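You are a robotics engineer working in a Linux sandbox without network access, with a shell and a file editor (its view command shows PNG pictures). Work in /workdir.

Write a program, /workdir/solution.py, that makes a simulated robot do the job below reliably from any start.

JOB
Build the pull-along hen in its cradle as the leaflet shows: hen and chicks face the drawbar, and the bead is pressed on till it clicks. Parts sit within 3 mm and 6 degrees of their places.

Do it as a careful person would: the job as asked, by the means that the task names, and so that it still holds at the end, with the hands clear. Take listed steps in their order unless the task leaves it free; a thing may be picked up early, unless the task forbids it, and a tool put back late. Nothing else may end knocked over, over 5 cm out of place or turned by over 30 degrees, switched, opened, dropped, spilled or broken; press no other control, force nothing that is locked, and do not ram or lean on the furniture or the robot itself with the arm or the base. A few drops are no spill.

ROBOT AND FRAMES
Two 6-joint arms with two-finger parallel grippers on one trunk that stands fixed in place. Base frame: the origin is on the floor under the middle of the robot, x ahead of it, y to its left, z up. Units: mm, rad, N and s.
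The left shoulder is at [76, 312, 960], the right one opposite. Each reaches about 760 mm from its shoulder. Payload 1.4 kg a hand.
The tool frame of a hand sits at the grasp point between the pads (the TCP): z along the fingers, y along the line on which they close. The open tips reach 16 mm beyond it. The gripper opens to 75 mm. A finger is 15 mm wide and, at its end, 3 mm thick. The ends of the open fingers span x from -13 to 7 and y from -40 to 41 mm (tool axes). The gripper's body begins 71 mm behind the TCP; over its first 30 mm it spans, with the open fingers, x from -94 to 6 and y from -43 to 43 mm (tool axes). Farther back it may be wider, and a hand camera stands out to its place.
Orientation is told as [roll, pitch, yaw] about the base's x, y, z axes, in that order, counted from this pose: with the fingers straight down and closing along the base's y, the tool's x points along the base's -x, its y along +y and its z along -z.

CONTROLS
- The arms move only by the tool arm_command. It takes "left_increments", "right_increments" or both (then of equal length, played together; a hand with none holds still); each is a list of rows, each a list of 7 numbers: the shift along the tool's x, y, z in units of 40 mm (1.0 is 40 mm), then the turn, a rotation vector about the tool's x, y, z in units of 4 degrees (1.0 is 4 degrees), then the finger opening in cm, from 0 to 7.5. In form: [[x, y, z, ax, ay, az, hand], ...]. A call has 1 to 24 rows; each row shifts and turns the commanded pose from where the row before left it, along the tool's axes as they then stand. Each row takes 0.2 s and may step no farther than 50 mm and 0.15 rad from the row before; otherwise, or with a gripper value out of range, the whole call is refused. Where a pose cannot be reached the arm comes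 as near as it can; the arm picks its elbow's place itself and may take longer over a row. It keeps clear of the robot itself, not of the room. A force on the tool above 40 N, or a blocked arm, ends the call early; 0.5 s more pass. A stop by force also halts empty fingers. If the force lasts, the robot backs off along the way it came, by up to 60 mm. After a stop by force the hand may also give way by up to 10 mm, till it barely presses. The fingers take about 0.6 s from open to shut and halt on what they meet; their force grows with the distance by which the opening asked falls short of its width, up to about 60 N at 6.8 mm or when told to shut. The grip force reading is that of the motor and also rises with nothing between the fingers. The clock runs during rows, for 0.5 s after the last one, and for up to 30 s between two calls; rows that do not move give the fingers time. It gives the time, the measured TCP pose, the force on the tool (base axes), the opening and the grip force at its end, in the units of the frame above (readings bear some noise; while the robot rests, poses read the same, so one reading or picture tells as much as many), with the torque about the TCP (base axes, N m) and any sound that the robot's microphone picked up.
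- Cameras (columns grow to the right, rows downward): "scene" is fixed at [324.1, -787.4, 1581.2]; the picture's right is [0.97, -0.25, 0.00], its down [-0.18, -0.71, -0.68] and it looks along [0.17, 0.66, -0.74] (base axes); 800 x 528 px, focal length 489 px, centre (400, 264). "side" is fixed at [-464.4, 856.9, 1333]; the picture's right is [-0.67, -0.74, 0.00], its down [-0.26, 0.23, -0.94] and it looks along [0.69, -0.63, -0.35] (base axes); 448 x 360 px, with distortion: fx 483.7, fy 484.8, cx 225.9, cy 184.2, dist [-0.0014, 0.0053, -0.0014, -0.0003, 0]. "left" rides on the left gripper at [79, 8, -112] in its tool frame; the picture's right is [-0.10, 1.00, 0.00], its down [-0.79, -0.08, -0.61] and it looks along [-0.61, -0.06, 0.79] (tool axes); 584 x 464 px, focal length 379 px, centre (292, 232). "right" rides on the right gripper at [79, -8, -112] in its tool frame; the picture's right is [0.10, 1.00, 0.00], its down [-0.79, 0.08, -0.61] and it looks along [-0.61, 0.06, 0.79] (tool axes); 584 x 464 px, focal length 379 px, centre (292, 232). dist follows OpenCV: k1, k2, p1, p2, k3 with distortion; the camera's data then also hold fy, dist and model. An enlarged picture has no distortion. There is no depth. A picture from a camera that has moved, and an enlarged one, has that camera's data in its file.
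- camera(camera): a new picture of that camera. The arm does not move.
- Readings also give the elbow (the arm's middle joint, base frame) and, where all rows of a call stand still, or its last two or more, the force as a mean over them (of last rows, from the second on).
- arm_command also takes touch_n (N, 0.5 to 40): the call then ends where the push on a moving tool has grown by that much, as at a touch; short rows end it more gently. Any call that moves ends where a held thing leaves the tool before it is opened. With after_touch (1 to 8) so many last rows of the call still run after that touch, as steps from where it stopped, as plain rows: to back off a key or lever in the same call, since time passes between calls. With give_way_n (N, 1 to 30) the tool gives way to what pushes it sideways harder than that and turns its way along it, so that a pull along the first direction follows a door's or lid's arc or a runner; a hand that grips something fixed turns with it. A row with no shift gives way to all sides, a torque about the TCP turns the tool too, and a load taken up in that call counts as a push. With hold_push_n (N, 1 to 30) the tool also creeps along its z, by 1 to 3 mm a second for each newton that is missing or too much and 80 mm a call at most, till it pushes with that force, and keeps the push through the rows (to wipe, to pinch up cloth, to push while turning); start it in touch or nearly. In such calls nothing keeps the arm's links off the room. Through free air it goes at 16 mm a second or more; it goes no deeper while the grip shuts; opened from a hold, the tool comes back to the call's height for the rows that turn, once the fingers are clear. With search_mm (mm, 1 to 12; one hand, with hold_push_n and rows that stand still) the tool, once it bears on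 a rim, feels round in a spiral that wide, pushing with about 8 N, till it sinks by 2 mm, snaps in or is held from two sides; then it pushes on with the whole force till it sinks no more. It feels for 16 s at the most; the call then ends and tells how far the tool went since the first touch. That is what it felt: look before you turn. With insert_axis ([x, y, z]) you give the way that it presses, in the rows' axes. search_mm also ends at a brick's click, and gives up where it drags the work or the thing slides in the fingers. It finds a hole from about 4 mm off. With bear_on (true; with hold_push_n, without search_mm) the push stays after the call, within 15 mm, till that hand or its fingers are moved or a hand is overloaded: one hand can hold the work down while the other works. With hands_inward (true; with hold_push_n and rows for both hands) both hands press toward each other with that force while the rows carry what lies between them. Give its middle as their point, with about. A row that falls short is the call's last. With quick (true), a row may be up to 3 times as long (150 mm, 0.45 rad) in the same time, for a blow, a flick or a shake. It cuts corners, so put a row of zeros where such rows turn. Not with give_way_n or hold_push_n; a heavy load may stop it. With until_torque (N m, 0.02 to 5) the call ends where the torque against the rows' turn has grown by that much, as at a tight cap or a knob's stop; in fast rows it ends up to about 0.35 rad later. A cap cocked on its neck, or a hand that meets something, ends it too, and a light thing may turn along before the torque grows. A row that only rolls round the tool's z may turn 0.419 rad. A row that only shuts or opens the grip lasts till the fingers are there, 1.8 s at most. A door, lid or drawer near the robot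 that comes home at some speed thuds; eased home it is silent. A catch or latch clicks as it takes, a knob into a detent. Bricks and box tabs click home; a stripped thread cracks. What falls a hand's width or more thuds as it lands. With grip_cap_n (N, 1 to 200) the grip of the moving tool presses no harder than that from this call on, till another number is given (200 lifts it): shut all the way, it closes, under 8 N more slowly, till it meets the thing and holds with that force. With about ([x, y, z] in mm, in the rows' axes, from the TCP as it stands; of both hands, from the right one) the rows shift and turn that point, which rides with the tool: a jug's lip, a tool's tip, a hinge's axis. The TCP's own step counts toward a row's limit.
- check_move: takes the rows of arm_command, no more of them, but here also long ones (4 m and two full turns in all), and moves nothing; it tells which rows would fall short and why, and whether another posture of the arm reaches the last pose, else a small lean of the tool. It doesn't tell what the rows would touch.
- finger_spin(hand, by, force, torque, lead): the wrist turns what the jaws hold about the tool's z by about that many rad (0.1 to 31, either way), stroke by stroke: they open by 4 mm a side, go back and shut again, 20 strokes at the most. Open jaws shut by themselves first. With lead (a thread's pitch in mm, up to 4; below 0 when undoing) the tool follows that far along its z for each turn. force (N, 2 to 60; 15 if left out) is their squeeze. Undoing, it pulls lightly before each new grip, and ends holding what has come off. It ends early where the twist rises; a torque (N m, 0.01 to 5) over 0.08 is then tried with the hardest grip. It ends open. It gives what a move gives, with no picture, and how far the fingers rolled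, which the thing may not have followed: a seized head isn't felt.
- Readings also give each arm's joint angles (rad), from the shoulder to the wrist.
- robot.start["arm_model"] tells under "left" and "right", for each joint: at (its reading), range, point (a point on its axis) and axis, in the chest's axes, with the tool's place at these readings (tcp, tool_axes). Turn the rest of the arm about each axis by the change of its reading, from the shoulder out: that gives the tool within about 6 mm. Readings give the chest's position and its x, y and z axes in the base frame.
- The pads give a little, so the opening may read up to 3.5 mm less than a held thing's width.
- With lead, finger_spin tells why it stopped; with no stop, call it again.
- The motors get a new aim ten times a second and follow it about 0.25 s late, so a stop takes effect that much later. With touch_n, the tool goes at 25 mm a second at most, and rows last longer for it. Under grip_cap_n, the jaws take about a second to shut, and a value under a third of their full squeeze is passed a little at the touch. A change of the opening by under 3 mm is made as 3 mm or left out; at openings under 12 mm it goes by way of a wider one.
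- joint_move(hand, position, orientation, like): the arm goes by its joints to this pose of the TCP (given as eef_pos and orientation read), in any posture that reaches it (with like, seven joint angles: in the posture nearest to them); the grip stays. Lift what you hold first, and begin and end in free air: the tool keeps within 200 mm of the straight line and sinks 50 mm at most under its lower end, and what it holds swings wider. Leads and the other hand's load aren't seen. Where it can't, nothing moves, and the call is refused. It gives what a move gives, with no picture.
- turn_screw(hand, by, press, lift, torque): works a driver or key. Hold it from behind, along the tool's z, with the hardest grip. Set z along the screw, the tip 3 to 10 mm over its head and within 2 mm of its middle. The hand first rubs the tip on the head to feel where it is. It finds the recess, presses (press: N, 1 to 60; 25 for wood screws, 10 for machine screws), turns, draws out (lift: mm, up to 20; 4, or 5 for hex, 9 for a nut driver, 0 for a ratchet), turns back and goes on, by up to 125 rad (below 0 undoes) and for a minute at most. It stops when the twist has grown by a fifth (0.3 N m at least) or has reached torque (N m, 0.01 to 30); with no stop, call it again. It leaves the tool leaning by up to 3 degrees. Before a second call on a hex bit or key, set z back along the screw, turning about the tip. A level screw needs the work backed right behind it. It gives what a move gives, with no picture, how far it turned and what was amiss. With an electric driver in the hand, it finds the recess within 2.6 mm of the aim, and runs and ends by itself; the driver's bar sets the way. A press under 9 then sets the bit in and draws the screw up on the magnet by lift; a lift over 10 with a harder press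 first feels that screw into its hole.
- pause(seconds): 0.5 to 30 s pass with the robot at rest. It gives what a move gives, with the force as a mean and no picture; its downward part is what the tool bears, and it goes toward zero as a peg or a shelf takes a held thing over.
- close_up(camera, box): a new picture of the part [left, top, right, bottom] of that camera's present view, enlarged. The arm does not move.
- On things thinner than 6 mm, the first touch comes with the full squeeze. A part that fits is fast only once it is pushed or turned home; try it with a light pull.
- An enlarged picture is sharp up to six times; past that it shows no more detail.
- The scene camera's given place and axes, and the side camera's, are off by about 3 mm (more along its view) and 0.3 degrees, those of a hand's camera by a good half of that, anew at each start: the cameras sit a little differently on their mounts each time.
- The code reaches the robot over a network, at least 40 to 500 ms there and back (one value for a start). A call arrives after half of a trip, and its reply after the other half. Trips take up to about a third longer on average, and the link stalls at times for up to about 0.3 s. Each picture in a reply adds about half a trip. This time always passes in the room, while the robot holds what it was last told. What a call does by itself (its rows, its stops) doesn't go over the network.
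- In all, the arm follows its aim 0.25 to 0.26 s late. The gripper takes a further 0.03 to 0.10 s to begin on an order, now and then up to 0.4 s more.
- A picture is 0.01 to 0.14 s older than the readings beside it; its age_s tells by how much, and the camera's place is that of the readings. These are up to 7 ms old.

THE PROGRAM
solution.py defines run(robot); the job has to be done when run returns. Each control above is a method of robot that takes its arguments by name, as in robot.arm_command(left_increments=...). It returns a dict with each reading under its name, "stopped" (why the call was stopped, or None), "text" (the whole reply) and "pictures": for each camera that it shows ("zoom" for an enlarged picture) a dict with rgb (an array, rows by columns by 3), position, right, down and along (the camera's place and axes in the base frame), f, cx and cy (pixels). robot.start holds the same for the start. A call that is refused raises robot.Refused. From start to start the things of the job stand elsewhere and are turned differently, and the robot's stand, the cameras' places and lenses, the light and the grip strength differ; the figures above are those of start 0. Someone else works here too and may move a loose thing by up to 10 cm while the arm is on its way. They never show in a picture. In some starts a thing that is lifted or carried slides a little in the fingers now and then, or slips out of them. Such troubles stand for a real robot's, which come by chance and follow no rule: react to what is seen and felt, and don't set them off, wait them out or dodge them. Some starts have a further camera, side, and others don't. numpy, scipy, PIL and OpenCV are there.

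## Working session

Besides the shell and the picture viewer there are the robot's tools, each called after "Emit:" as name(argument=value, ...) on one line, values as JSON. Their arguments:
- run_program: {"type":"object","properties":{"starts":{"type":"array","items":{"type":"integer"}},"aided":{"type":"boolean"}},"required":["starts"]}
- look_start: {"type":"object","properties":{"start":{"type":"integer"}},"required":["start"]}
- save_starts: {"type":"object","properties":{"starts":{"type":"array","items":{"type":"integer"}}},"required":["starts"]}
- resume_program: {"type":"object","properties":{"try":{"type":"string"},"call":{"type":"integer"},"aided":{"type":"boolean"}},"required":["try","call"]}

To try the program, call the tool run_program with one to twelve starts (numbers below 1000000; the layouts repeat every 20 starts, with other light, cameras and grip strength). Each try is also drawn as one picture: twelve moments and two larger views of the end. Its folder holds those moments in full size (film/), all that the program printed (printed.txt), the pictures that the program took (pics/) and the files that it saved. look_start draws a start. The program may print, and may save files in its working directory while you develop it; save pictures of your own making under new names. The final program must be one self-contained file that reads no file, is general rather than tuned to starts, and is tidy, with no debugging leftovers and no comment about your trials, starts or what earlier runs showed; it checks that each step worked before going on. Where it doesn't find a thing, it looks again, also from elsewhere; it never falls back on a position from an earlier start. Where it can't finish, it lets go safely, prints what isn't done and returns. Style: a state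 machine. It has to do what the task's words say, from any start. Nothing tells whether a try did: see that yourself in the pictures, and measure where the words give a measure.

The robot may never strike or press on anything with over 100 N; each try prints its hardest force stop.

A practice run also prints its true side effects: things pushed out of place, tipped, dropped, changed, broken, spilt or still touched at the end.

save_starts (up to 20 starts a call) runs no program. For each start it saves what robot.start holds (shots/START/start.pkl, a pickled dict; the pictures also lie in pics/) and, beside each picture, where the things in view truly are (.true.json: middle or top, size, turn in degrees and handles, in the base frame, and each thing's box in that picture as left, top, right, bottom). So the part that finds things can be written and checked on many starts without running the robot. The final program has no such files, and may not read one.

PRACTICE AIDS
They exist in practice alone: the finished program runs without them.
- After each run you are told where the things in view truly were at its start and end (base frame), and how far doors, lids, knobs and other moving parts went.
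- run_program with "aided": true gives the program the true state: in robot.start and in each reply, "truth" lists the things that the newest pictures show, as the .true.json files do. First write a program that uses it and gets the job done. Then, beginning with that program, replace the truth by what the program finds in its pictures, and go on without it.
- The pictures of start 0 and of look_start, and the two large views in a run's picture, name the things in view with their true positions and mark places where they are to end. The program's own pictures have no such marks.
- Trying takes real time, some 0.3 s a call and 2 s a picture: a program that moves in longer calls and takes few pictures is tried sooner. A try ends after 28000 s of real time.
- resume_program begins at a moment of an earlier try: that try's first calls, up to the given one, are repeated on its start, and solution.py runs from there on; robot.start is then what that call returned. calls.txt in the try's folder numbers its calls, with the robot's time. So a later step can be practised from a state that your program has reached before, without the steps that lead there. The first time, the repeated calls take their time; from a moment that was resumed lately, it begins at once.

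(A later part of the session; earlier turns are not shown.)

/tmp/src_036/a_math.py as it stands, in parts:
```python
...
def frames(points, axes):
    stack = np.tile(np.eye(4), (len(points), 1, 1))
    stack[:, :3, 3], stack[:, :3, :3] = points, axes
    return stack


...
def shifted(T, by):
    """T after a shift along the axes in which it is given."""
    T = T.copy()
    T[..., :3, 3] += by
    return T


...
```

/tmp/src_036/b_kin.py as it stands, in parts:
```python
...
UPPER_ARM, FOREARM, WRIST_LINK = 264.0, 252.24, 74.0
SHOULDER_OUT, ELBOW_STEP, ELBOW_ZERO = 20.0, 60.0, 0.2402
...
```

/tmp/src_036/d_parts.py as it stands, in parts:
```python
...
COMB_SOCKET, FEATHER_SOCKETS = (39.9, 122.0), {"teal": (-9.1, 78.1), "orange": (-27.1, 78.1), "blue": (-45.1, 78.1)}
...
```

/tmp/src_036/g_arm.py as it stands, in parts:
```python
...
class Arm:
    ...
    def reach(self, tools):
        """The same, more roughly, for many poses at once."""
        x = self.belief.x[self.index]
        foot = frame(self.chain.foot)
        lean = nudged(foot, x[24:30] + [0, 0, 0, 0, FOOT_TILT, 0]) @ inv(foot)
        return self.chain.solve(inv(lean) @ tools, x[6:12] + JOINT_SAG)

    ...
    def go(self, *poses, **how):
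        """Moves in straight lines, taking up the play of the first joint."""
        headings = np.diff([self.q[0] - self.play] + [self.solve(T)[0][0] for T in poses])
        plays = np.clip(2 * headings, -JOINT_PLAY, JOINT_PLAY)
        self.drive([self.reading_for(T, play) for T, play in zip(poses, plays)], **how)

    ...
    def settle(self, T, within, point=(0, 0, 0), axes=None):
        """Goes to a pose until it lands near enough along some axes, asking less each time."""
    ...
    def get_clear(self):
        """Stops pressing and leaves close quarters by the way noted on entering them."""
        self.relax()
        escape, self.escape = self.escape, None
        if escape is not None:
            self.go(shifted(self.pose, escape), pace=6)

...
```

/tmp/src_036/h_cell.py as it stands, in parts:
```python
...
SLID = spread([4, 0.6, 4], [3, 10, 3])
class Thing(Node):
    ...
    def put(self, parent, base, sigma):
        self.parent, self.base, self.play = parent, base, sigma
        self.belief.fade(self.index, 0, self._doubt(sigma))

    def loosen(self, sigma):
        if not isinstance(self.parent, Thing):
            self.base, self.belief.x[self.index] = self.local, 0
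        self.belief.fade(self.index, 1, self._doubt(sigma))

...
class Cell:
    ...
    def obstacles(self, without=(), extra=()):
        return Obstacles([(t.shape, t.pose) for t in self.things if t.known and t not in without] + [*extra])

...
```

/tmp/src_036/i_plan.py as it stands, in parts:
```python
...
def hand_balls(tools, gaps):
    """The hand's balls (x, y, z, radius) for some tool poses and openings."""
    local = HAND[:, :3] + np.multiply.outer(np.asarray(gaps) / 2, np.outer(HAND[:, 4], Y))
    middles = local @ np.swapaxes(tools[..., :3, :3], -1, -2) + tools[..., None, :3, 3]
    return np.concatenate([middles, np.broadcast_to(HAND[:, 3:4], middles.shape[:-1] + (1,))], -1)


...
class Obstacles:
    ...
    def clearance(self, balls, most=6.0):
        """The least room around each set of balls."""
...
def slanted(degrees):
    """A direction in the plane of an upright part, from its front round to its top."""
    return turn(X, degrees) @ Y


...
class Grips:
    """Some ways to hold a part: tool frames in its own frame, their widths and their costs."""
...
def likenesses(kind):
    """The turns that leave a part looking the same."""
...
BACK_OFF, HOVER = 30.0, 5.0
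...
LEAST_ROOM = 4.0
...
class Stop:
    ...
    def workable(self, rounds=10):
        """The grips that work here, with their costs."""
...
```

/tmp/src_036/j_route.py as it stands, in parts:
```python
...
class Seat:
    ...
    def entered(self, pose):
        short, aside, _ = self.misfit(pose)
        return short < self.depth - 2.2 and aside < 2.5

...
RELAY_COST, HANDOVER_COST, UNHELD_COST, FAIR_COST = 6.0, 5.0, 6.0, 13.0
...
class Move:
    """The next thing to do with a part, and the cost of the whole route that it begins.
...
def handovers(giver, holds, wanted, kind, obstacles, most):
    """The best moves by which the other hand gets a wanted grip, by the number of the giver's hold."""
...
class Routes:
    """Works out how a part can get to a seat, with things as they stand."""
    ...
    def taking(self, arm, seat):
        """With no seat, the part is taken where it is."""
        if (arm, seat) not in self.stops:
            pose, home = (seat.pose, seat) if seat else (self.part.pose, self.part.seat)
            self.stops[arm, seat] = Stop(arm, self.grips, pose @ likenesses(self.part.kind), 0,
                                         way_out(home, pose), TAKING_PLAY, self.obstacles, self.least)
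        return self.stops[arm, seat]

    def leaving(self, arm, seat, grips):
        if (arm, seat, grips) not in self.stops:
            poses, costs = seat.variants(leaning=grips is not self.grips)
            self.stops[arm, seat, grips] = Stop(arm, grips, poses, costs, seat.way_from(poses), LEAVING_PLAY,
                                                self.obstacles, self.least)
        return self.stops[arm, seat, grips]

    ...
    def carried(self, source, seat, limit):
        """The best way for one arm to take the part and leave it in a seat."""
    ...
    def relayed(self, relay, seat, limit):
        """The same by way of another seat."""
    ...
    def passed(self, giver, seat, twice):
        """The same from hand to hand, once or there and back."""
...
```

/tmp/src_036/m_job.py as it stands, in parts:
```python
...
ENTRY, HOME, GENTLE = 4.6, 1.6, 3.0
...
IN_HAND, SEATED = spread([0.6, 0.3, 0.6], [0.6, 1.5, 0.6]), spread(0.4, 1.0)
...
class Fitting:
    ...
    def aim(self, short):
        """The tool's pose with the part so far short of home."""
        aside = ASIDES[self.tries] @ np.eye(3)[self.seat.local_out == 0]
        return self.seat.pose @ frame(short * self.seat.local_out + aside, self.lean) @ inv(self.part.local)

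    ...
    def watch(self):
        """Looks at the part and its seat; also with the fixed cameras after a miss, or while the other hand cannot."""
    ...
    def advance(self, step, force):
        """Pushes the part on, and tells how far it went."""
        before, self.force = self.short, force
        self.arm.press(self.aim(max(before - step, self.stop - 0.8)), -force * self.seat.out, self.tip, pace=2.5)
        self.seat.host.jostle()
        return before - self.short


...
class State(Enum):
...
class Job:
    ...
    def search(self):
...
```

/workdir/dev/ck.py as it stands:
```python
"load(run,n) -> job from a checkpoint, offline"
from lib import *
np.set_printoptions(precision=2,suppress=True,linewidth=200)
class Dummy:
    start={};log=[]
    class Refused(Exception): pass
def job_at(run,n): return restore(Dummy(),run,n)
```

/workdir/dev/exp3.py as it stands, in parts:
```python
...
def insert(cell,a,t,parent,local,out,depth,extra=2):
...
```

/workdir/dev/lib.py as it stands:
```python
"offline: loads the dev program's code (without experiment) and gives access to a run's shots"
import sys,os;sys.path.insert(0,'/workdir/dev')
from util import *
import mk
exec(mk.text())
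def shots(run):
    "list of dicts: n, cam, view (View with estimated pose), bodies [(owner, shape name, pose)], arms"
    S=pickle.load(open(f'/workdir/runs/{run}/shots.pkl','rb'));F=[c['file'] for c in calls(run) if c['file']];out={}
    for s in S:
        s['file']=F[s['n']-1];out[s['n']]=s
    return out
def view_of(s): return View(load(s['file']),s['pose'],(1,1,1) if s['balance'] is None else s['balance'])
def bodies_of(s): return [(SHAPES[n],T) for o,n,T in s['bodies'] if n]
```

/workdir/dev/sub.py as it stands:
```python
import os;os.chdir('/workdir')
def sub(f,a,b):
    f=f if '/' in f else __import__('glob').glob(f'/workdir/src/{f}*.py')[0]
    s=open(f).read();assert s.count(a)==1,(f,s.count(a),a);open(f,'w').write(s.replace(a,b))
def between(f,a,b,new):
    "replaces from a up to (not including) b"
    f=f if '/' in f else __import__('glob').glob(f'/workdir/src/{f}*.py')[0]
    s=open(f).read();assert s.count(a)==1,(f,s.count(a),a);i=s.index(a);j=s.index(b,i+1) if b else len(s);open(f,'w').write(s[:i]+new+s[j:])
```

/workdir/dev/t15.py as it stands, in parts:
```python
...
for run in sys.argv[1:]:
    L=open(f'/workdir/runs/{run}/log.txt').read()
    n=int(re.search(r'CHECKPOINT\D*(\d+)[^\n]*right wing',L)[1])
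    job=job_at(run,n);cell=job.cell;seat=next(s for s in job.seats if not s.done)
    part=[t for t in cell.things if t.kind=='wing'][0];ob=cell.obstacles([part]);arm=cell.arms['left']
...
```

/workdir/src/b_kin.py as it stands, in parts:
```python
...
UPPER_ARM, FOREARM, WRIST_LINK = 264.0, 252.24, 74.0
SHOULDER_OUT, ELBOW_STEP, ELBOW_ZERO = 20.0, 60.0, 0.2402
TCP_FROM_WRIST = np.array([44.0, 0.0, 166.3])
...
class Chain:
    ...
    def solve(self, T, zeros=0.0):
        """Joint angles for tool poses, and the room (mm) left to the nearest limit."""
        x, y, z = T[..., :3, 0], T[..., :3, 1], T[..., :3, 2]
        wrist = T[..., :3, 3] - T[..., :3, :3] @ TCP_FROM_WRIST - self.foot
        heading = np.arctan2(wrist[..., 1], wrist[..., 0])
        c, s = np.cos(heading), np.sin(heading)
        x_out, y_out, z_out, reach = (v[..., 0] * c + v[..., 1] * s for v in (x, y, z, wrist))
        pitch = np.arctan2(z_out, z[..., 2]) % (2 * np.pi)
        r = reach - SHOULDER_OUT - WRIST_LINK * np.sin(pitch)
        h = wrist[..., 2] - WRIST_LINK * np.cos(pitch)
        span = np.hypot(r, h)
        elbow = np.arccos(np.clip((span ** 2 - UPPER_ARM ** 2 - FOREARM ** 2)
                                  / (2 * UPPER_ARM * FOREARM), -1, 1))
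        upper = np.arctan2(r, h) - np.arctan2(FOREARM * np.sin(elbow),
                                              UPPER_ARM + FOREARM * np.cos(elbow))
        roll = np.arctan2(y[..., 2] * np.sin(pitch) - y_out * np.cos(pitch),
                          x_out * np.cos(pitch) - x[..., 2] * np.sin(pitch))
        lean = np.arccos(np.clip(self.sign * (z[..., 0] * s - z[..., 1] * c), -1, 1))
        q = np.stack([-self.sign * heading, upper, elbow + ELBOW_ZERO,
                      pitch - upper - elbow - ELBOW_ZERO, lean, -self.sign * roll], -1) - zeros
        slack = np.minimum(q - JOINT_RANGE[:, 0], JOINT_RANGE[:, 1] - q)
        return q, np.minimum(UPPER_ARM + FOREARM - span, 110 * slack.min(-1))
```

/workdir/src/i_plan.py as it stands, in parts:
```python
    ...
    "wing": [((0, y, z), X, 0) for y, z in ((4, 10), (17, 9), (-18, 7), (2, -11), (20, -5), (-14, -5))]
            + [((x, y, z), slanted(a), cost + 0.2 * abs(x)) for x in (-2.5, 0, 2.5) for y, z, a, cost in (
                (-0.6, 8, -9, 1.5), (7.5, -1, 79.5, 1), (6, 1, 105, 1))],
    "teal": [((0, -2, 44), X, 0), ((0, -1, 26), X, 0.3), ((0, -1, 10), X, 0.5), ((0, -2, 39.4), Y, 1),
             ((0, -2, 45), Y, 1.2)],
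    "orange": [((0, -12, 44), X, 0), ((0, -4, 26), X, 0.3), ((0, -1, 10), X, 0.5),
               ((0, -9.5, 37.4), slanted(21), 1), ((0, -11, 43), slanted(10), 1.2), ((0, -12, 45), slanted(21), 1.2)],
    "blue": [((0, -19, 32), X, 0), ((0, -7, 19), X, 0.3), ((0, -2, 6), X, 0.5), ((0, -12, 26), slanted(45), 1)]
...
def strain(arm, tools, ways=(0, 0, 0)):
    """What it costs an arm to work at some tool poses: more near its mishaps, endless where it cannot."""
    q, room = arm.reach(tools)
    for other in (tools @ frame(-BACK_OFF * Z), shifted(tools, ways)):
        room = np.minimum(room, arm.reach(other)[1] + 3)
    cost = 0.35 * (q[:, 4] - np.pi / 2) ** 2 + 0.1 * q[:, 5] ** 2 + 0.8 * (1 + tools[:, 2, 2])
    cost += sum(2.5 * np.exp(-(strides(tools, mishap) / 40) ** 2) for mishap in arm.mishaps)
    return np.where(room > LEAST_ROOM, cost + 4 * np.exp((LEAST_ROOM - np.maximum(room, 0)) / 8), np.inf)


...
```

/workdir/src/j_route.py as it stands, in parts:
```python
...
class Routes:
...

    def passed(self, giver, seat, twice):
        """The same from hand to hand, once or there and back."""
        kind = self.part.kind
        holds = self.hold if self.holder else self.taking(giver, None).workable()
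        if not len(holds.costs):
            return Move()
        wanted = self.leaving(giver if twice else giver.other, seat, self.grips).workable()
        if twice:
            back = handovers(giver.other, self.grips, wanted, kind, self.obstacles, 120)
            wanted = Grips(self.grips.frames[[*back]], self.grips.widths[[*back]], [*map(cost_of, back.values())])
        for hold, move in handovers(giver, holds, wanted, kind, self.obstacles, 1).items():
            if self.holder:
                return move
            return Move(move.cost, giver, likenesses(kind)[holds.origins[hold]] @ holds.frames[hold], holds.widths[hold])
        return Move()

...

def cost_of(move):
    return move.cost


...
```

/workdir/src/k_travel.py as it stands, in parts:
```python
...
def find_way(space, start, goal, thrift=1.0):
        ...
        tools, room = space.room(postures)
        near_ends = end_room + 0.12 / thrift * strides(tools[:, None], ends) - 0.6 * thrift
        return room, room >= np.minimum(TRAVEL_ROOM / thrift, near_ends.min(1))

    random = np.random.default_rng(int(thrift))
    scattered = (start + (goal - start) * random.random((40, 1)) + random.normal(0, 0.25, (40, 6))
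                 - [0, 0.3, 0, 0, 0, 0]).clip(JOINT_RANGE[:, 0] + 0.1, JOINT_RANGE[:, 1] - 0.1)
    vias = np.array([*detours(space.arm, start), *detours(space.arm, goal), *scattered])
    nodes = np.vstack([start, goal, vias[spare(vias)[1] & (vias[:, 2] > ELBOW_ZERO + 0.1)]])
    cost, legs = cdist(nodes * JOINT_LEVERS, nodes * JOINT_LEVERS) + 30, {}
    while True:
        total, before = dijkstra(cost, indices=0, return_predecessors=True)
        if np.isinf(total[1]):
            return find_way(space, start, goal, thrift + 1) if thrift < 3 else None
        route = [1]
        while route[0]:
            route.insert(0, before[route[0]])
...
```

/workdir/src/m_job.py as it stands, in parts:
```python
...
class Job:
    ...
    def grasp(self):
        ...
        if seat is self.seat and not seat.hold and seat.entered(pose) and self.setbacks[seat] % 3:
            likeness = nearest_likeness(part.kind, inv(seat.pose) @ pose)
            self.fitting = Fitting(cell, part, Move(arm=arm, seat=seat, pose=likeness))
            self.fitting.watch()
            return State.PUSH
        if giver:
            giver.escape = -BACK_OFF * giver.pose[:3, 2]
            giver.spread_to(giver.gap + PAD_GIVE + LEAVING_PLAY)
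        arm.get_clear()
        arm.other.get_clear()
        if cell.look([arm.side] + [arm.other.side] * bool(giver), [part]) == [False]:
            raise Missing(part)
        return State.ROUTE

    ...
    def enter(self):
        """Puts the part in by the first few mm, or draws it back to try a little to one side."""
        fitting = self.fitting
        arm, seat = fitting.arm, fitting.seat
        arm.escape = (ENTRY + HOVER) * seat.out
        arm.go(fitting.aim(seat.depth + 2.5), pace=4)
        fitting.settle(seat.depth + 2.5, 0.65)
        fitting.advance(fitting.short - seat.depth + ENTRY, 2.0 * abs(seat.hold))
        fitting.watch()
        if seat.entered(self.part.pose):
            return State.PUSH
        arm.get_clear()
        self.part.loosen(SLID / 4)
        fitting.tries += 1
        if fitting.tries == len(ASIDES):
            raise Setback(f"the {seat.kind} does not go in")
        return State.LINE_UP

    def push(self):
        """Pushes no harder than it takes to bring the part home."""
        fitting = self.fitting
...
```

```bash
cd /workdir/dev; grep -n "FEATHERS\b\|^TEAL\|^ORANGE\|^BLUE" -A3 ../src/d_parts.py | head -24; cat > t17.py <<'EOF'
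from ck import *
import re
run=sys.argv[1]
L=open(f'/workdir/runs/{run}/log.txt').read()
n=int(re.search(r'CHECKPOINT\D*(\d+)[^\n]*blue feather',L)[1])
job=job_at(run,n);cell=job.cell
S={s.kind:s for s in job.seats if s.kind in FEATHER_SOCKETS};P={t.kind:t for t in cell.things if t.kind in S}
home={k:(p.parent,p.local,p.seat) for k,p in P.items()}
def show(kind,present):
    for k,p in P.items():
        if k in present: p.put(S[k].host,S[k].local,SEATED)
        else: p.put(home[k][0],home[k][1],SEATED)
    R=Routes(cell,P[kind],.4);seat=S[kind];print(kind,'with',present)
    for arm in cell.arms.values():
        stop=R.leaving(arm,seat,R.grips);w=stop.workable()
        if not len(w.costs): continue
        T=stop.poses[w.origins]@w.frames;r0=arm.reach(T)[1];r1=arm.reach(shifted(T,19.3*Z))[1];cl=R.obstacles.clearance(hand_balls(T,w.widths+7))
        for face in (1,0):
            m=(w.widths<12)==face
            if not m.any(): continue
            for k in {np.argmin(w.costs+99*~m),np.argmax(np.minimum(r0,r1)-999*~m)}:
                print('   ',arm.side,'w',w.widths[k].round(),'n',m.sum(),'cost',w.costs[k].round(1),'dir',T[k,:3,2],'x',T[k,:3,0],'at',w.frames[k,:3,3].round(),'room',r0[k].round(),r1[k].round(),'clear',cl[k].round(1))
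for kind in S:
    o=[k for k in S if k!=kind]
    for present in ([],o[:1],o[1:],o): show(kind,present)
EOF
python3 t17.py 036_start9
```

```text
22:FEATHERS = {
23-    "teal": [(7.5, 0), (6.7, 15.2), (8.3, 31.3), (8.1, 41.5), (4.2, 51.6), (-2.9, 60.5), (-6.7, 60), (-11.2, 49.6),
24-             (-12.7, 39.4), (-10.7, 28.1), (-8, 17.1), (-7.3, 9.1), (-8, 0)],
25-    "orange": [(7.8, 0), (5.2, 16.8), (3.4, 32), (-0.6, 43), (-8.3, 51.5), (-19.4, 56.7), (-22.6, 54.4),
--
133:    **{name: upright(name, outline + tenon(9.8, 14.3), 4.9, 0.6) for name, outline in FEATHERS.items()},
134-    "one finger": finger_shape(1), "other finger": finger_shape(-1),
135-    "palm": Shape().slab("dark", oblong(-44, 0, 100, 100), -101, -59, plain=True),
136-    "motor": Shape().turned("dark", [(38, -205), (38, -100)], 8, at=frame([-44, 0, 0]), plain=True),
blue with []
    left w 10.0 n 3 cost 2.9 dir [ 0.02 -0.84 -0.54] x [-0.    0.54 -0.84] at [-0.  3. 24.] room 22.0 17.0 clear 3.1
    left w 21.0 n 103 cost 2.4 dir [1.   0.02 0.01] x [-0.01  0.64 -0.77] at [ -6. -16.  29.] room 45.0 45.0 clear 6.0
    left w 31.0 n 103 cost 5.1 dir [ 0.93  0.08 -0.35] x [-0.36  0.15 -0.92] at [ -6. -17.  31.] room 53.0 53.0 clear 6.0
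    right w 10.0 n 103 cost 1.6 dir [-0.01  0.86 -0.5 ] x [-0.01  0.5   0.86] at [  0. -11.  24.] room 33.0 33.0 clear 6.0
    right w 10.0 n 103 cost 1.3 dir [-0.01  0.78 -0.63] x [-0.02  0.63  0.78] at [ -0. -22.  38.] room 27.0 23.0 clear 6.0
    right w 26.0 n 201 cost 4.4 dir [ 0.78  0.25 -0.58] x [-0.63  0.28 -0.73] at [ -6. -18.  33.] room 136.0 140.0 clear 6.0
    right w 21.0 n 201 cost 1.5 dir [ 0.35  0.6  -0.71] x [-0.94  0.21 -0.28] at [ -4. -21.  35.] room 63.0 57.0 clear 6.0
blue with ['orange']
    right w 10.0 n 49 cost 1.8 dir [-0.01  0.89 -0.46] x [ 0.01 -0.46 -0.89] at [  0. -25.  33.] room 26.0 21.0 clear 6.0
    right w 10.0 n 49 cost 3.3 dir [-0.01  0.86 -0.5 ] x [-0.01  0.5   0.86] at [ -0. -23.  37.] room 32.0 29.0 clear 6.0
blue with ['teal']
    left w 10.0 n 3 cost 5.9 dir [ 0.02 -0.84 -0.54] x [-0.    0.54 -0.84] at [-0.  3. 24.] room 22.0 17.0 clear 3.1
    left w 10.0 n 3 cost 5.5 dir [ 0.02 -0.81 -0.59] x [-0.01  0.59 -0.81] at [ 0. -1. 21.] room 14.0 9.0 clear 3.4
    left w 21.0 n 103 cost 2.4 dir [1.   0.02 0.01] x [-0.01  0.64 -0.77] at [ -6. -16.  29.] room 45.0 45.0 clear 6.0
    left w 31.0 n 103 cost 5.1 dir [ 0.93  0.08 -0.35] x [-0.36  0.15 -0.92] at [ -6. -17.  31.] room 53.0 53.0 clear 6.0
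    right w 10.0 n 103 cost 1.6 dir [-0.01  0.86 -0.5 ] x [-0.01  0.5   0.86] at [  0. -11.  24.] room 33.0 33.0 clear 6.0
    right w 10.0 n 103 cost 1.3 dir [-0.01  0.78 -0.63] x [-0.02  0.63  0.78] at [ -0. -22.  38.] room 27.0 23.0 clear 6.0
    right w 26.0 n 201 cost 4.4 dir [ 0.78  0.25 -0.58] x [-0.63  0.28 -0.73] at [ -6. -18.  33.] room 136.0 140.0 clear 6.0
    right w 21.0 n 201 cost 1.5 dir [ 0.35  0.6  -0.71] x [-0.94  0.21 -0.28] at [ -4. -21.  35.] room 63.0 57.0 clear 6.0
blue with ['orange', 'teal']
    right w 10.0 n 49 cost 1.8 dir [-0.01  0.89 -0.46] x [ 0.01 -0.46 -0.89] at [  0. -25.  33.] room 26.0 21.0 clear 6.0
    right w 10.0 n 49 cost 3.3 dir [-0.01  0.86 -0.5 ] x [-0.01  0.5   0.86] at [ -0. -23.  37.] room 32.0 29.0 clear 6.0
orange with []
    left w 10.0 n 34 cost 1.0 dir [ 0.02 -0.91 -0.4 ] x [-0.    0.4  -0.91] at [ 0. -6. 44.] room 44.0 39.0 clear 6.0
    left w 10.0 n 34 cost 5.2 dir [ 0.02 -0.91 -0.4 ] x [-0.    0.4  -0.91] at [-0.  2. 26.] room 45.0 45.0 clear 4.7
    left w 23.0 n 84 cost 3.1 dir [ 0.91  0.09 -0.4 ] x [-0.4   0.15 -0.9 ] at [ -6. -10.  43.] room 58.0 58.0 clear 6.0
    left w 21.0 n 84 cost 2.0 dir [ 0.89  0.18 -0.42] x [-0.45  0.31 -0.84] at [ -6. -10.  38.] room 40.0 35.0 clear 6.0
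    right w 10.0 n 122 cost 1.6 dir [-0.01  0.86 -0.5 ] x [-0.01  0.5   0.86] at [-0. -8. 31.] room 34.0 34.0 clear 6.0
    right w 10.0 n 122 cost 1.3 dir [-0.01  0.81 -0.59] x [-0.02  0.59  0.81] at [ -0. -16.  49.] room 29.0 25.0 clear 6.0
    right w 21.0 n 140 cost 1.7 dir [ 0.81  0.22 -0.54] x [-0.59  0.28 -0.76] at [ -6. -13.  46.] room 139.0 139.0 clear 6.0
    right w 21.0 n 140 cost 1.3 dir [ 0.5   0.32 -0.81] x [-0.87  0.16 -0.47] at [ -5. -11.  41.] room 62.0 54.0 clear 6.0
orange with ['blue']
    left w 10.0 n 34 cost 5.2 dir [ 0.02 -0.91 -0.4 ] x [-0.    0.4  -0.91] at [-0.  2. 26.] room 45.0 45.0 clear 4.7
    left w 10.0 n 34 cost 1.2 dir [ 0.02 -0.89 -0.45] x [-0.    0.45 -0.89] at [ 0. -6. 45.] room 36.0 31.0 clear 6.0
    right w 10.0 n 25 cost 1.9 dir [-0.01  0.89 -0.46] x [ 0.01 -0.46 -0.89] at [ -0. -18.  45.] room 26.0 20.0 clear 6.0
    right w 10.0 n 25 cost 2.1 dir [-0.01  0.91 -0.41] x [ 0.01 -0.41 -0.91] at [ -0. -18.  44.] room 24.0 24.0 clear 6.0
orange with ['teal']
    right w 10.0 n 86 cost 1.4 dir [-0.01  0.84 -0.55] x [-0.01  0.55  0.84] at [ -0. -16.  49.] room 32.0 28.0 clear 6.0
    right w 10.0 n 86 cost 4.1 dir [-0.01  0.86 -0.5 ] x [-0.01  0.5   0.86] at [ -0. -13.  32.] room 34.0 34.0 clear 5.7
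    right w 21.0 n 5 cost 6.5 dir [ 0.5   0.32 -0.81] x [-0.87  0.16 -0.47] at [ -6. -16.  53.] room 60.0 52.0 clear 0.5
    right w 21.0 n 5 cost 6.1 dir [ 0.45  0.32 -0.83] x [-0.89  0.15 -0.43] at [ -6. -16.  54.] room 47.0 39.0 clear 0.6
orange with ['blue', 'teal']
    right w 10.0 n 25 cost 1.9 dir [-0.01  0.89 -0.46] x [ 0.01 -0.46 -0.89] at [ -0. -18.  45.] room 26.0 20.0 clear 6.0
    right w 10.0 n 25 cost 2.1 dir [-0.01  0.91 -0.41] x [ 0.01 -0.41 -0.91] at [ -0. -18.  44.] room 24.0 24.0 clear 6.0
teal with []
    left w 10.0 n 21 cost 1.0 dir [ 0.02 -0.87 -0.5 ] x [-0.    0.5  -0.87] at [-0.  4. 45.] room 37.0 31.0 clear 6.0
    left w 10.0 n 21 cost 1.1 dir [ 0.02 -0.91 -0.4 ] x [-0.    0.4  -0.91] at [-0.  4. 44.] room 42.0 42.0 clear 6.0
    left w 21.0 n 80 cost 1.9 dir [ 0.87  0.01 -0.49] x [-0.49 -0.01 -0.87] at [-6. -2. 46.] room 77.0 77.0 clear 6.0
    left w 21.0 n 80 cost 1.6 dir [ 0.75  0.01 -0.66] x [-0.66 -0.01 -0.75] at [-6. -2. 42.] room 45.0 39.0 clear 6.0
    right w 10.0 n 113 cost 2.2 dir [-0.01  0.84 -0.55] x [-0.01  0.55  0.84] at [ -0. -10.  33.] room 32.0 32.0 clear 6.0
    right w 10.0 n 113 cost 1.3 dir [-0.01  0.81 -0.59] x [-0.02  0.59  0.81] at [-0. -6. 49.] room 30.0 26.0 clear 6.0
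    right w 21.0 n 92 cost 1.4 dir [ 0.63  0.01 -0.77] x [-0.77 -0.02 -0.63] at [-6. -2. 43.] room 48.0 40.0 clear 6.0
    right w 21.0 n 92 cost 1.8 dir [ 0.84  0.01 -0.54] x [-0.54 -0.01 -0.84] at [-6. -2. 46.] room 101.0 101.0 clear 6.0
teal with ['blue']
    left w 10.0 n 21 cost 1.0 dir [ 0.02 -0.87 -0.5 ] x [-0.    0.5  -0.87] at [-0.  4. 45.] room 37.0 31.0 clear 6.0
    left w 10.0 n 21 cost 1.1 dir [ 0.02 -0.91 -0.4 ] x [-0.    0.4  -0.91] at [-0.  4. 44.] room 42.0 42.0 clear 6.0
    left w 21.0 n 80 cost 1.9 dir [ 0.87  0.01 -0.49] x [-0.49 -0.01 -0.87] at [-6. -2. 46.] room 77.0 77.0 clear 6.0
    left w 21.0 n 80 cost 1.6 dir [ 0.75  0.01 -0.66] x [-0.66 -0.01 -0.75] at [-6. -2. 42.] room 45.0 39.0 clear 6.0
    right w 10.0 n 86 cost 5.8 dir [-0.01  0.86 -0.5 ] x [-0.01  0.5   0.86] at [ -0. -11.  50.] room 31.0 31.0 clear 4.8
    right w 10.0 n 86 cost 1.4 dir [-0.01  0.91 -0.41] x [ 0.01 -0.41 -0.91] at [-0. -8. 44.] room 26.0 26.0 clear 6.0
    right w 21.0 n 92 cost 1.4 dir [ 0.63  0.01 -0.77] x [-0.77 -0.02 -0.63] at [-6. -2. 43.] room 48.0 40.0 clear 6.0
    right w 21.0 n 92 cost 1.8 dir [ 0.84  0.01 -0.54] x [-0.54 -0.01 -0.84] at [-6. -2. 46.] room 101.0 101.0 clear 6.0
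teal with ['orange']
    left w 10.0 n 21 cost 1.0 dir [ 0.02 -0.87 -0.5 ] x [-0.    0.5  -0.87] at [-0.  4. 45.] room 37.0 31.0 clear 6.0
    left w 10.0 n 21 cost 1.1 dir [ 0.02 -0.91 -0.4 ] x [-0.    0.4  -0.91] at [-0.  4. 44.] room 42.0 42.0 clear 6.0
    right w 10.0 n 6 cost 5.6 dir [-0.01  0.84 -0.55] x [ 0.01 -0.55 -0.84] at [-0. -8. 45.] room 16.0 10.0 clear 4.9
    right w 10.0 n 6 cost 6.0 dir [-0.01  0.86 -0.5 ] x [ 0.01 -0.5  -0.86] at [-0. -8. 45.] room 22.0 15.0 clear 4.7
teal with ['blue', 'orange']
    left w 10.0 n 21 cost 1.0 dir [ 0.02 -0.87 -0.5 ] x [-0.    0.5  -0.87] at [-0.  4. 45.] room 37.0 31.0 clear 6.0
    left w 10.0 n 21 cost 1.1 dir [ 0.02 -0.91 -0.4 ] x [-0.    0.4  -0.91] at [-0.  4. 44.] room 42.0 42.0 clear 6.0
    right w 10.0 n 6 cost 5.6 dir [-0.01  0.84 -0.55] x [ 0.01 -0.55 -0.84] at [-0. -8. 45.] room 16.0 10.0 clear 4.9
    right w 10.0 n 6 cost 6.0 dir [-0.01  0.86 -0.5 ] x [ 0.01 -0.5  -0.86] at [-0. -8. 45.] room 22.0 15.0 clear 4.7
```

```bash
cd /workdir; pkill -f "for s in 26"; pkill -f fake.py; python3 - <<'EOF'
import sys;sys.path.insert(0,'dev')
from sub import *
between('i_plan','''            + [((x, y, z), slanted(a), cost + 0.2 * abs(x))''','''    "teal":''','''            + [((x, -0.6, 8), slanted(-9), 1.5 + 0.2 * abs(x)) for x in (-2.5, 0, 2.5)]
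            + [((x, 6, 1), slanted(105), 1 + 0.2 * abs(x)) for x in (-5.5, -4, -2.5, 0, 2.5, 4, 5.5)]
            + [((x, 7.5, -1), slanted(79.5), 14) for x in (-2.5, 2.5)],
''')
sub('i_plan','''             ((0, -2, 45), Y, 1.2)],''','''             ((0, -2, 45), Y, 1.2), ((0, -0.3, 10), Y, 1), ((0, -0.6, 16), Y, 1)],''')
sub('i_plan','''((0, -11, 43), slanted(10), 1.2), ((0, -12, 45), slanted(21), 1.2)],''','''((0, -11, 43), slanted(10), 1.2), ((0, -12, 45), slanted(21), 1.2),
               ((0, -1.5, 10), slanted(10), 1), ((0, -2.5, 16), slanted(12), 1)],''')
sub('i_plan','cost + 4 * np.exp((LEAST_ROOM','cost + 6 * np.exp((LEAST_ROOM')
sub('b_kin','''                                  / (2 * UPPER_ARM * FOREARM), -1, 1))''','''                                  / (2 * UPPER_ARM * FOREARM), -1, np.cos(LEAST_BEND)))''')
sub('b_kin','SHOULDER_OUT, ELBOW_STEP, ELBOW_ZERO = 20.0, 60.0, 0.2402','SHOULDER_OUT, ELBOW_STEP, ELBOW_ZERO, LEAST_BEND = 20.0, 60.0, 0.2402, 0.2')
sub('k_','vias[:, 2] > ELBOW_ZERO + 0.1','vias[:, 2] > ELBOW_ZERO + 2 * LEAST_BEND')
between('j_','    def passed(self','def cost_of','''    def passed(self, giver, seat, count):
        """The same from hand to hand, so many times."""
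        kind = self.part.kind
        holds = self.hold if self.holder else self.taking(giver, None).workable()
        if not len(holds.costs):
            return Move()
        taker = giver.other if count % 2 else giver
        wanted = self.leaving(taker, seat, self.grips).workable()
        for _ in range(count - 1):
            taker = taker.other
            back = handovers(taker, self.grips, wanted, kind, self.obstacles, 120)
            wanted = Grips(self.grips.frames[[*back]], self.grips.widths[[*back]], [*map(cost_of, back.values())])
        for hold, move in handovers(giver, holds, wanted, kind, self.obstacles, 1).items():
            if self.holder:
                return move
            return Move(move.cost, giver, likenesses(kind)[holds.origins[hold]] @ holds.frames[hold], holds.widths[hold])
        return Move()

    def first_move(self, seat, relays, limit=np.inf):
        """Longer routes are only looked into while no short one comes at a fair cost."""
        givers = [self.holder] if self.holder else self.cell.arms.values()
        best = self.carried(None, seat, limit)
        for relay in relays:
            if best.cost > FAIR_COST:
                best = min(best, self.relayed(relay, seat, min(best.cost, limit)), key=cost_of)
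        for count in (1, 2, 3):
            if min(best.cost, limit) > FAIR_COST + count * HANDOVER_COST:
                best = min([best] + [self.passed(giver, seat, count) for giver in givers], key=cost_of)
        return best


''')
between('m_','''        """Puts the part in by the first few mm''','''        arm.get_clear()
        self.part.loosen(SLID / 4)''','''        """Puts the part in by the first few mm, or draws it back to try a little to one side.

        A seat that leans away at the first touch is followed once.
        """
        fitting = self.fitting
        arm, seat = fitting.arm, fitting.seat
        arm.escape, start = (ENTRY + HOVER) * seat.out, seat.depth + 2.5
        arm.go(fitting.aim(start), pace=4)
        for _ in range(2):
            fitting.settle(start, 0.65)
            mouth = fitting.mouth
            fitting.advance(fitting.short - seat.depth + ENTRY, 2.0 * abs(seat.hold))
            fitting.watch()
            if seat.entered(self.part.pose):
                return State.PUSH
            if (mouth - fitting.mouth) @ seat.out < 2 or fitting.slid:
                break
            start = fitting.short
''')
EOF
sed -n 22,30p src/d_parts.py; cat dev/plantest.py; sed -n 1,40p dev/diag.py
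```

```text
FEATHERS = {
    "teal": [(7.5, 0), (6.7, 15.2), (8.3, 31.3), (8.1, 41.5), (4.2, 51.6), (-2.9, 60.5), (-6.7, 60), (-11.2, 49.6),
             (-12.7, 39.4), (-10.7, 28.1), (-8, 17.1), (-7.3, 9.1), (-8, 0)],
    "orange": [(7.8, 0), (5.2, 16.8), (3.4, 32), (-0.6, 43), (-8.3, 51.5), (-19.4, 56.7), (-22.6, 54.4),
               (-22.2, 44.3), (-19.7, 34.3), (-13.8, 23.7), (-9.9, 16.1), (-8, 9.5), (-7.8, 0)],
    "blue": [(7.3, 0), (3.7, 12.6), (-0.2, 23.4), (-3.9, 30.6), (-10.8, 38.1), (-21.1, 41.5), (-32.3, 39.5),
             (-33.7, 36), (-29.5, 28.7), (-24.4, 22.5), (-13.8, 14.6), (-9.5, 8.1), (-8.6, 0)],
}
# From the fingertip back: z, the span along x, and the inner and the outer face.
from lib import *
class Fake:
    def __init__(s,st): s.start=pickle.load(open(f'/workdir/shots/{st}/start.pkl','rb'))
V='-v' in sys.argv
for st in [int(a) for a in sys.argv[1:] if a[0]!='-']:
    cell=Cell(Fake(st));populate(cell,TRAYS[tuple(truth(st)['walnut drawbar'][0]['centre'][:2])]);T0=time.time()
    seats=leaflet(cell.chassis,cell.parts['hen'][0]);done=[];line=[]
    for seat in seats:
        part=None;word='';c0=None
        for step in range(9):
            t=time.time();best=Move()
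            relays=[s.perch for s in seats if s.kind==seat.kind and s.kind in PERCHES and s.part is None and s.perch.part is None]
            for p in ([part] if part else [p for p in cell.parts[seat.kind] if p not in done]):
                m=Routes(cell,p,.4).first_move(seat,relays,best.cost)
                if m.cost<best.cost: best,who=m,p
            c0=c0 or best.cost
            if not best.arm:
                word+='!!';part=part or next(p for p in cell.parts[seat.kind] if p not in done);best=Move(0,cell.arms['left'],seat=seat,pose=np.eye(4));who=part
            part=who;a=best.arm
            if best.grip is not None:
                T=part.pose@best.grip if best.meeting is None else best.meeting@part.local@best.grip
                word+=a.side[0].upper();a.gap=best.width-1.5;part.put(a,inv(best.grip),spread(.1,.1))
                if part.seat: part.seat.part=None
                part.seat=None;what='take' if best.meeting is None else 'pass'
            else:
                T=best.seat.pose@best.pose@inv(part.local);sh=np.linalg.norm(best.pose[:3,3]);what=f'put {best.seat.name} short {sh:.0f}';word+='p' if best.seat is not seat else '.' if sh<2 else f'({sh:.0f})'
                part.put(best.seat.host,best.seat.local@frame(R=best.pose[:3,:3]) if seat.kind!='bar' else seat.local,spread(.1,.1));part.seat=best.seat;best.seat.part=part
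            if V: print(f'{seat.name:22s} {a.side:5s} {what} cost {best.cost:4.1f} w {a.gap+1.5:4.1f} at',T[:3,3].round(),'dir',T[:3,2],f'{time.time()-t:.1f}s')
            if seat.part: break
        done.append(seat.part);line.append(f'{word}{c0:.0f}')
    print(st,' '.join(line),f'{time.time()-T0:.0f}s',flush=True)
from lib import *
class Fake:
    def __init__(s,st): s.start=pickle.load(open(f'/workdir/shots/{st}/start.pkl','rb'))
def upto(st,name):
    cell=Cell(Fake(st));populate(cell,TRAYS[tuple(truth(st)['walnut drawbar'][0]['centre'][:2])])
    seats=leaflet(cell.chassis,cell.parts['hen'][0])
    for s in seats:
        parts=[p for p in cell.parts[s.kind] if p.seat is None or p.seat.name=='tray']
        if s.name==name: return cell,seats,s,parts
        s.receive(parts[0],STILL)
```

```bash
cd /workdir; grep -n "def populate" -A16 dev/*.py | head -40; sed -n 1,40p dev/fake.py | cut -c1-220; cat src/h_cell.py
```

```text
dev/devhooks.py:53:def populate(cell,G):
dev/devhooks.py-54-    flat=on_table
dev/devhooks.py-55-    cell.chassis=cell.add('chassis',cell.add('cradle',None,frame([550.2,-100.1,796.7]),flat(.5,.2)),np.eye(4),spread([.7,.7,.05],[.02,.02,.15]))
dev/devhooks.py-56-    cell.trays={n:cell.add(n,None,np.array(g),flat(.7,.4)) for n,g in zip(TRAY_LAYOUT,G)};cell.parts={}
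dev/devhooks.py-57-    for n,tray in cell.trays.items():
dev/devhooks.py-58-        for kind,at,depth in TRAY_LAYOUT[n]:
dev/devhooks.py-59-            s=Seat('tray',kind,tray,at,Z,depth);s.part=cell.add(kind,tray,s.local,spread(.5,1.5));s.part.seat=s;cell.parts.setdefault(kind,[]).append(s.part)
dev/devhooks.py-60-    cell.parts['bar']=[cell.add('bar',None,np.array(G[2]),flat(1,1))]
dev/devhooks.py-61-    cell.parts['bead']=[cell.add('bead',None,frame([*G[3],740]),flat(6,.01))]
dev/devhooks.py-62-def ori(pitch=0,yaw=0,lean=0):
dev/devhooks.py-63-    return turn(Z,yaw)@turn(Y,-pitch)@turn(X,lean)@HAND_DOWN
dev/devhooks.py-64-def jgo(a,goal,**kw):
dev/devhooks.py-65-    q1,room=a.solve(goal)
dev/devhooks.py-66-    if room<0: print('   OUT OF REACH',room)
dev/devhooks.py-67-    n=int(np.ceil(max(np.abs(q1-a.q).max()/.1,1)))
dev/devhooks.py-68-    a.drive([a.chain.tool(a.q+(q1-a.q)*k/n) for k in range(1,n+1)],pace=40)
dev/devhooks.py-69-class _CP(pickle.Pickler):
"offline dry run: perfect robot, no pictures"
from lib import *
exec(open('/workdir/dev/base.py').read());DEV['ck']=0
class Fake:
    class Refused(Exception): pass
    def __init__(s,st):
        s.start=pickle.load(open(f'/workdir/shots/{st}/start.pkl','rb'));s.G=TRAYS[tuple(truth(st)['walnut drawbar'][0]['centre'][:2])]
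        s.r={k:v for k,v in s.start.items() if k!='pictures'};s.r['stopped']=None;s.r['text']='';s.rows=0;s.calls=0
    def arm_command(s,**k):
        s.calls+=1
        for h in('left','right'):
            rows=k.get(h+'_increments')
            if not rows: continue
            T=frame(s.r[h+'_eef_pos'],Rotation.from_euler('xyz',s.r[h+'_orientation']).as_matrix()@HAND_DOWN)
            for r in rows:
                d=np.array(r[:6])*ROW_UNITS;assert np.linalg.norm(d[:3])<=50 and np.linalg.norm(d[3:])<=.15;T=nudged(T,d);s.rows+=1
            s.r[h+'_eef_pos']=T[:3,3];s.r[h+'_orientation']=Rotation.from_matrix(T[:3,:3]@HAND_DOWN).as_euler('xyz')
            if rows[-1][6]>0: s.r[h+'_finger_gap']=rows[-1][6]*10
            elif k.get('grip_cap_n')==200: s.r[h+'_finger_gap']=0
            elif 'grip_cap_n' in k: s.r[h+'_finger_gap']=(JOB.move.width or 41)-1.7
        return dict(s.r)
Cell.look=lambda s,n,nodes,*z:[True]*len(nodes)
import lib
lib.doubt_between=lambda *a:np.zeros((6,6))
JOINT_FRICTION[:]=0
def fpress(self,T,force,point=(0,0,0),pace=6): self.go(T,pressing=True);self.heard+='snap' if JOB.fitting and JOB.fitting.short<.5 else ''
Arm.press=fpress
def survey(self):
    G=self.cell.robot.robot.G;T=dict(cradle=frame([550.2,-100.1,796.7]),tray1=np.array(G[0]),tray2=np.array(G[1]),bar=np.array(G[2]),bead=frame([*G[3],740]))
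    for t in self.cell.things:
        if t.parent is None: t.put(None,T[t.kind],STILL);t.found=True
    Cell.snap=lambda *a:None
    list(overviews(self.cell));return State.CHOOSE
Job.survey=survey
def skip(job,name):
    survey(job)
    for s in job.seats:
        if s.name==name: return
        p=next(p for p in job.cell.things if p.kind==s.kind and p.seat not in job.seats);p.unseat();s.receive(p,SEATED);s.done=True
def noisy(job,seed):


# ---------------------------------------------------------------- the cell

TABLE, WINDOW = 740.0, 65.0
TABLE_GREY = np.array([165.0, 161.0, 156.0])
FEWEST_EDGES, SURE = 15, 0.55
PICTURE_FLOOR = spread(0.12, 0.05)
STILL, SHIFTED = spread(0.3, 0.2), spread(3, 6)
FIXTURES = ("cradle", "chassis", "tray1", "tray2")


def on_table(mm, degrees):
    """The spread of something that can only slide and turn on its base."""
    return spread([mm, mm, 0.03 * min(mm, 10)], [0.02, 0.02, degrees])


PINCH_POINT = frame([0, 0, 8])
SLID = spread([4, 0.6, 4], [3, 10, 3])


class Thing(Node):
    """A part or a fixture, with its shape. A held part's doubts are given along the hand's axes."""

    def __init__(self, belief, kind, parent, base, sigma):
        super().__init__(belief, parent, base, sigma)
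        self.kind, self.shape = kind, SHAPES[kind]
        self.found, self.handled, self.play = True, False, sigma
        self.seat = self.origin = None

    @property
    def holder(self):
        return self.parent if isinstance(self.parent, Arm) else None

    @property
    def known(self):
        return all(thing.found for thing in lineage(self))

    @property
    def wander(self):
        """How far it may go when something disturbs it."""
        if self.holder:
            return SLID
        if self.kind == "chassis":
            return spread(1.5, [0.5, 5, 0.4])
        return SHIFTED if self.parent or self.kind not in FIXTURES else on_table(12, 4)

    def _doubt(self, sigma):
        axes = twists(inv(self.base) @ PINCH_POINT) if self.holder else np.eye(6)
        return axes * sigma ** 2 @ axes.T

    def put(self, parent, base, sigma):
        self.parent, self.base, self.play = parent, base, sigma
        self.belief.fade(self.index, 0, self._doubt(sigma))

    def loosen(self, sigma):
        if not isinstance(self.parent, Thing):
            self.base, self.belief.x[self.index] = self.local, 0
        self.belief.fade(self.index, 1, self._doubt(sigma))

    def jostle(self):
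        """It may have moved within the play that it has on its host, and so may they on theirs."""
        for thing in lineage(self)[1:]:
            self.belief.fade(thing.index, 0.7, 0.7 * thing.play)

    def unseat(self):
        if self.seat:
            self.seat.part, self.seat, self.origin = None, None, self.seat


class Camera(Node):
    def __init__(self, belief, name, picture, arm=None):
        if arm is None:
            super().__init__(belief, None, camera_pose(picture), spread([3, 3, 6], 0.4))
        else:
            super().__init__(belief, arm, inv(arm.read) @ camera_pose(picture), spread(2, 0.3))
        self.name, self.balance = name, None
        self.lens = View(picture)
        self.view(picture)

    def covers(self, point):
        seen = place(inv(self.pose), point)
        return seen[2] > 40 and self.lens.inside(self.lens.pixels(seen), 10)

    def view(self, picture):
        if self.balance is None:
            self.balance = white_balance(View(picture, self.pose))
        return View(picture, self.pose, (1, 1, 1) if self.balance is None else self.balance)


def white_balance(view):
    """Gains that make the table grey, or None if too little of it is seen."""
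    spots = np.array([(x, y, TABLE) for x in range(350, 760, 10) for y in range(-600, 450, 10)])
    pixels = view.project(spots)
    pixels = pixels[view.inside(pixels)]
    if len(pixels) < 200:
        return None
    colours = view.sample(pixels[:, None])[:, 0]
    colours = colours[(np.linalg.norm(hues(colours)[:, :2], axis=1) < 0.28)
                      & (colours.mean(1) > 0.6 * np.percentile(colours.mean(1), 80))]
    if len(colours) < 100:
        return None
    grey = np.median(colours, 0)
    return TABLE_GREY / grey


class Cell:
    """The robot, the things on the table, and what is known of them."""

    def __init__(self, robot):
        self.robot, self.belief = robot, Belief()
        self.arms = {side: Arm(robot, self.belief, side) for side in ("left", "right")}
        self.arms["left"].other, self.arms["right"].other = self.arms["right"], self.arms["left"]
        self.cameras = {name: Camera(self.belief, name, picture, self.arms.get(name))
                        for name, picture in robot.start["pictures"].items()}
        self.things, self.chassis = [], None

    def add(self, kind, parent, base, sigma):
        self.things.append(Thing(self.belief, kind, parent, base, sigma))
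        return self.things[-1]

    def riding_on(self, node):
        """A thing and all that it carries."""
        return [node] + [t for child in self.things if child.parent is node for t in self.riding_on(child)]

    def obstacles(self, without=(), extra=()):
        return Obstacles([(t.shape, t.pose) for t in self.things if t.known and t not in without] + [*extra])

    def bodies(self, camera=None):
        """Everything that a camera can see, by its owner."""
        owned = [(thing, thing.shape, thing.pose) for thing in self.things if thing.known]
        for arm in self.arms.values():
            owned += [(arm, shape, pose) for shape, pose in arm_bodies(arm)
                      if shape is not SHAPES["lens"] or camera is None or camera.parent is not arm]
        return [owner for owner, _, _ in owned], [(shape, pose) for _, shape, pose in owned]

    def snap(self, name, target=None, window=WINDOW):
        """A new picture; enlarged to so many mm around a point, if one is given."""
        camera = self.cameras[name]
        if target is None:
            return camera, camera.view(self.robot.camera(camera=name)["pictures"][name])
        lens, point = camera.lens, place(inv(camera.pose), target)
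        size = np.array([lens.width, lens.height])
        half = size / 2 * np.clip(2 * window * lens.f / max(point[2], 1) / lens.height, 1 / 6, 1)
        middle = np.clip(lens.pixels(point), half, size - half)
        box = [int(round(v)) for v in (*(middle - half), *(middle + half))]
        return camera, camera.view(self.robot.close_up(camera=name, box=box)["pictures"]["zoom"])

    def fit(self, shot, node, slack=STILL, blind=False):
        """Looks for a node, with what it carries, near where it should be; if blind, within slack only."""
        camera, view = shot
        view.pose = camera.pose
        owners, bodies = self.bodies(camera)
        group = self.riding_on(node) if isinstance(node, Thing) else [node]
        movers, leaders = ([i for i, owner in enumerate(owners) if owner in some] for some in (group, [node]))
        doubt = np.diag(slack ** 2) + (0 if blind else 1.5 * doubt_between(node, camera, node.pose))
        return Fit(view, bodies, movers, node.pose, doubt, None if blind else leaders)

    def learn(self, shot, node):
        fit = self.fit(shot, node)
        if fit.expected >= FEWEST_EDGES and fit.sureness > SURE:
            self.belief.learn(relative_rows(node, shot[0], fit.start), fit.information, fit.pull, PICTURE_FLOOR)
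        return fit

    def measure(self, shots, node):
        """Fits a node in pictures of the same moment, and learns from them.

        It counts as having moved only if that fits them clearly better.
        Tells whether it was found, or None if too little of it would show.
        """
        belief, base = self.belief, getattr(node, "base", None)
        before, outcomes = (belief.x, belief.P), []
        for first in [None, *range(len(shots))]:
            belief.x, belief.P, node.base = before[0].copy(), before[1].copy(), base
            if first is not None:
                node.loosen(node.wander)
            fits = [self.learn(shot, node) for shot in shots[first:] + shots[:first or 0]]
            fits = [fit for fit in fits if fit.expected >= FEWEST_EDGES]
            merit = np.mean([min(fit.support, fit.sureness) for fit in fits] or [0])
            found = any(fit.sureness > SURE for fit in fits) if fits else None
            outcomes.append((merit - 0.17 * (first is not None), found, belief.x, belief.P, node.base))
            if first is None and (merit > 0.72 or not fits or not isinstance(node, Thing)):
                break
        if max(outcome[0] for outcome in outcomes) < 0.5:
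            outcomes = outcomes[:1]
        _, found, belief.x, belief.P, node.base = max(outcomes, key=lambda outcome: outcome[0])
        return found

    def look(self, names, nodes, *zoom):
        shots = [self.snap(name, *zoom) for name in names if not zoom or self.cameras[name].covers(zoom[0])]
        return [self.measure(shots, node) for node in nodes]


def lineage(thing):
    """A thing and those it rides on, from the bottom up."""
    return (lineage(thing.parent) if isinstance(thing.parent, Thing) else []) + [thing]


def stack(thing):
    """The same without the cradle, which stays where it is."""
    return [member for member in lineage(thing) if member.kind != "cradle"]
```

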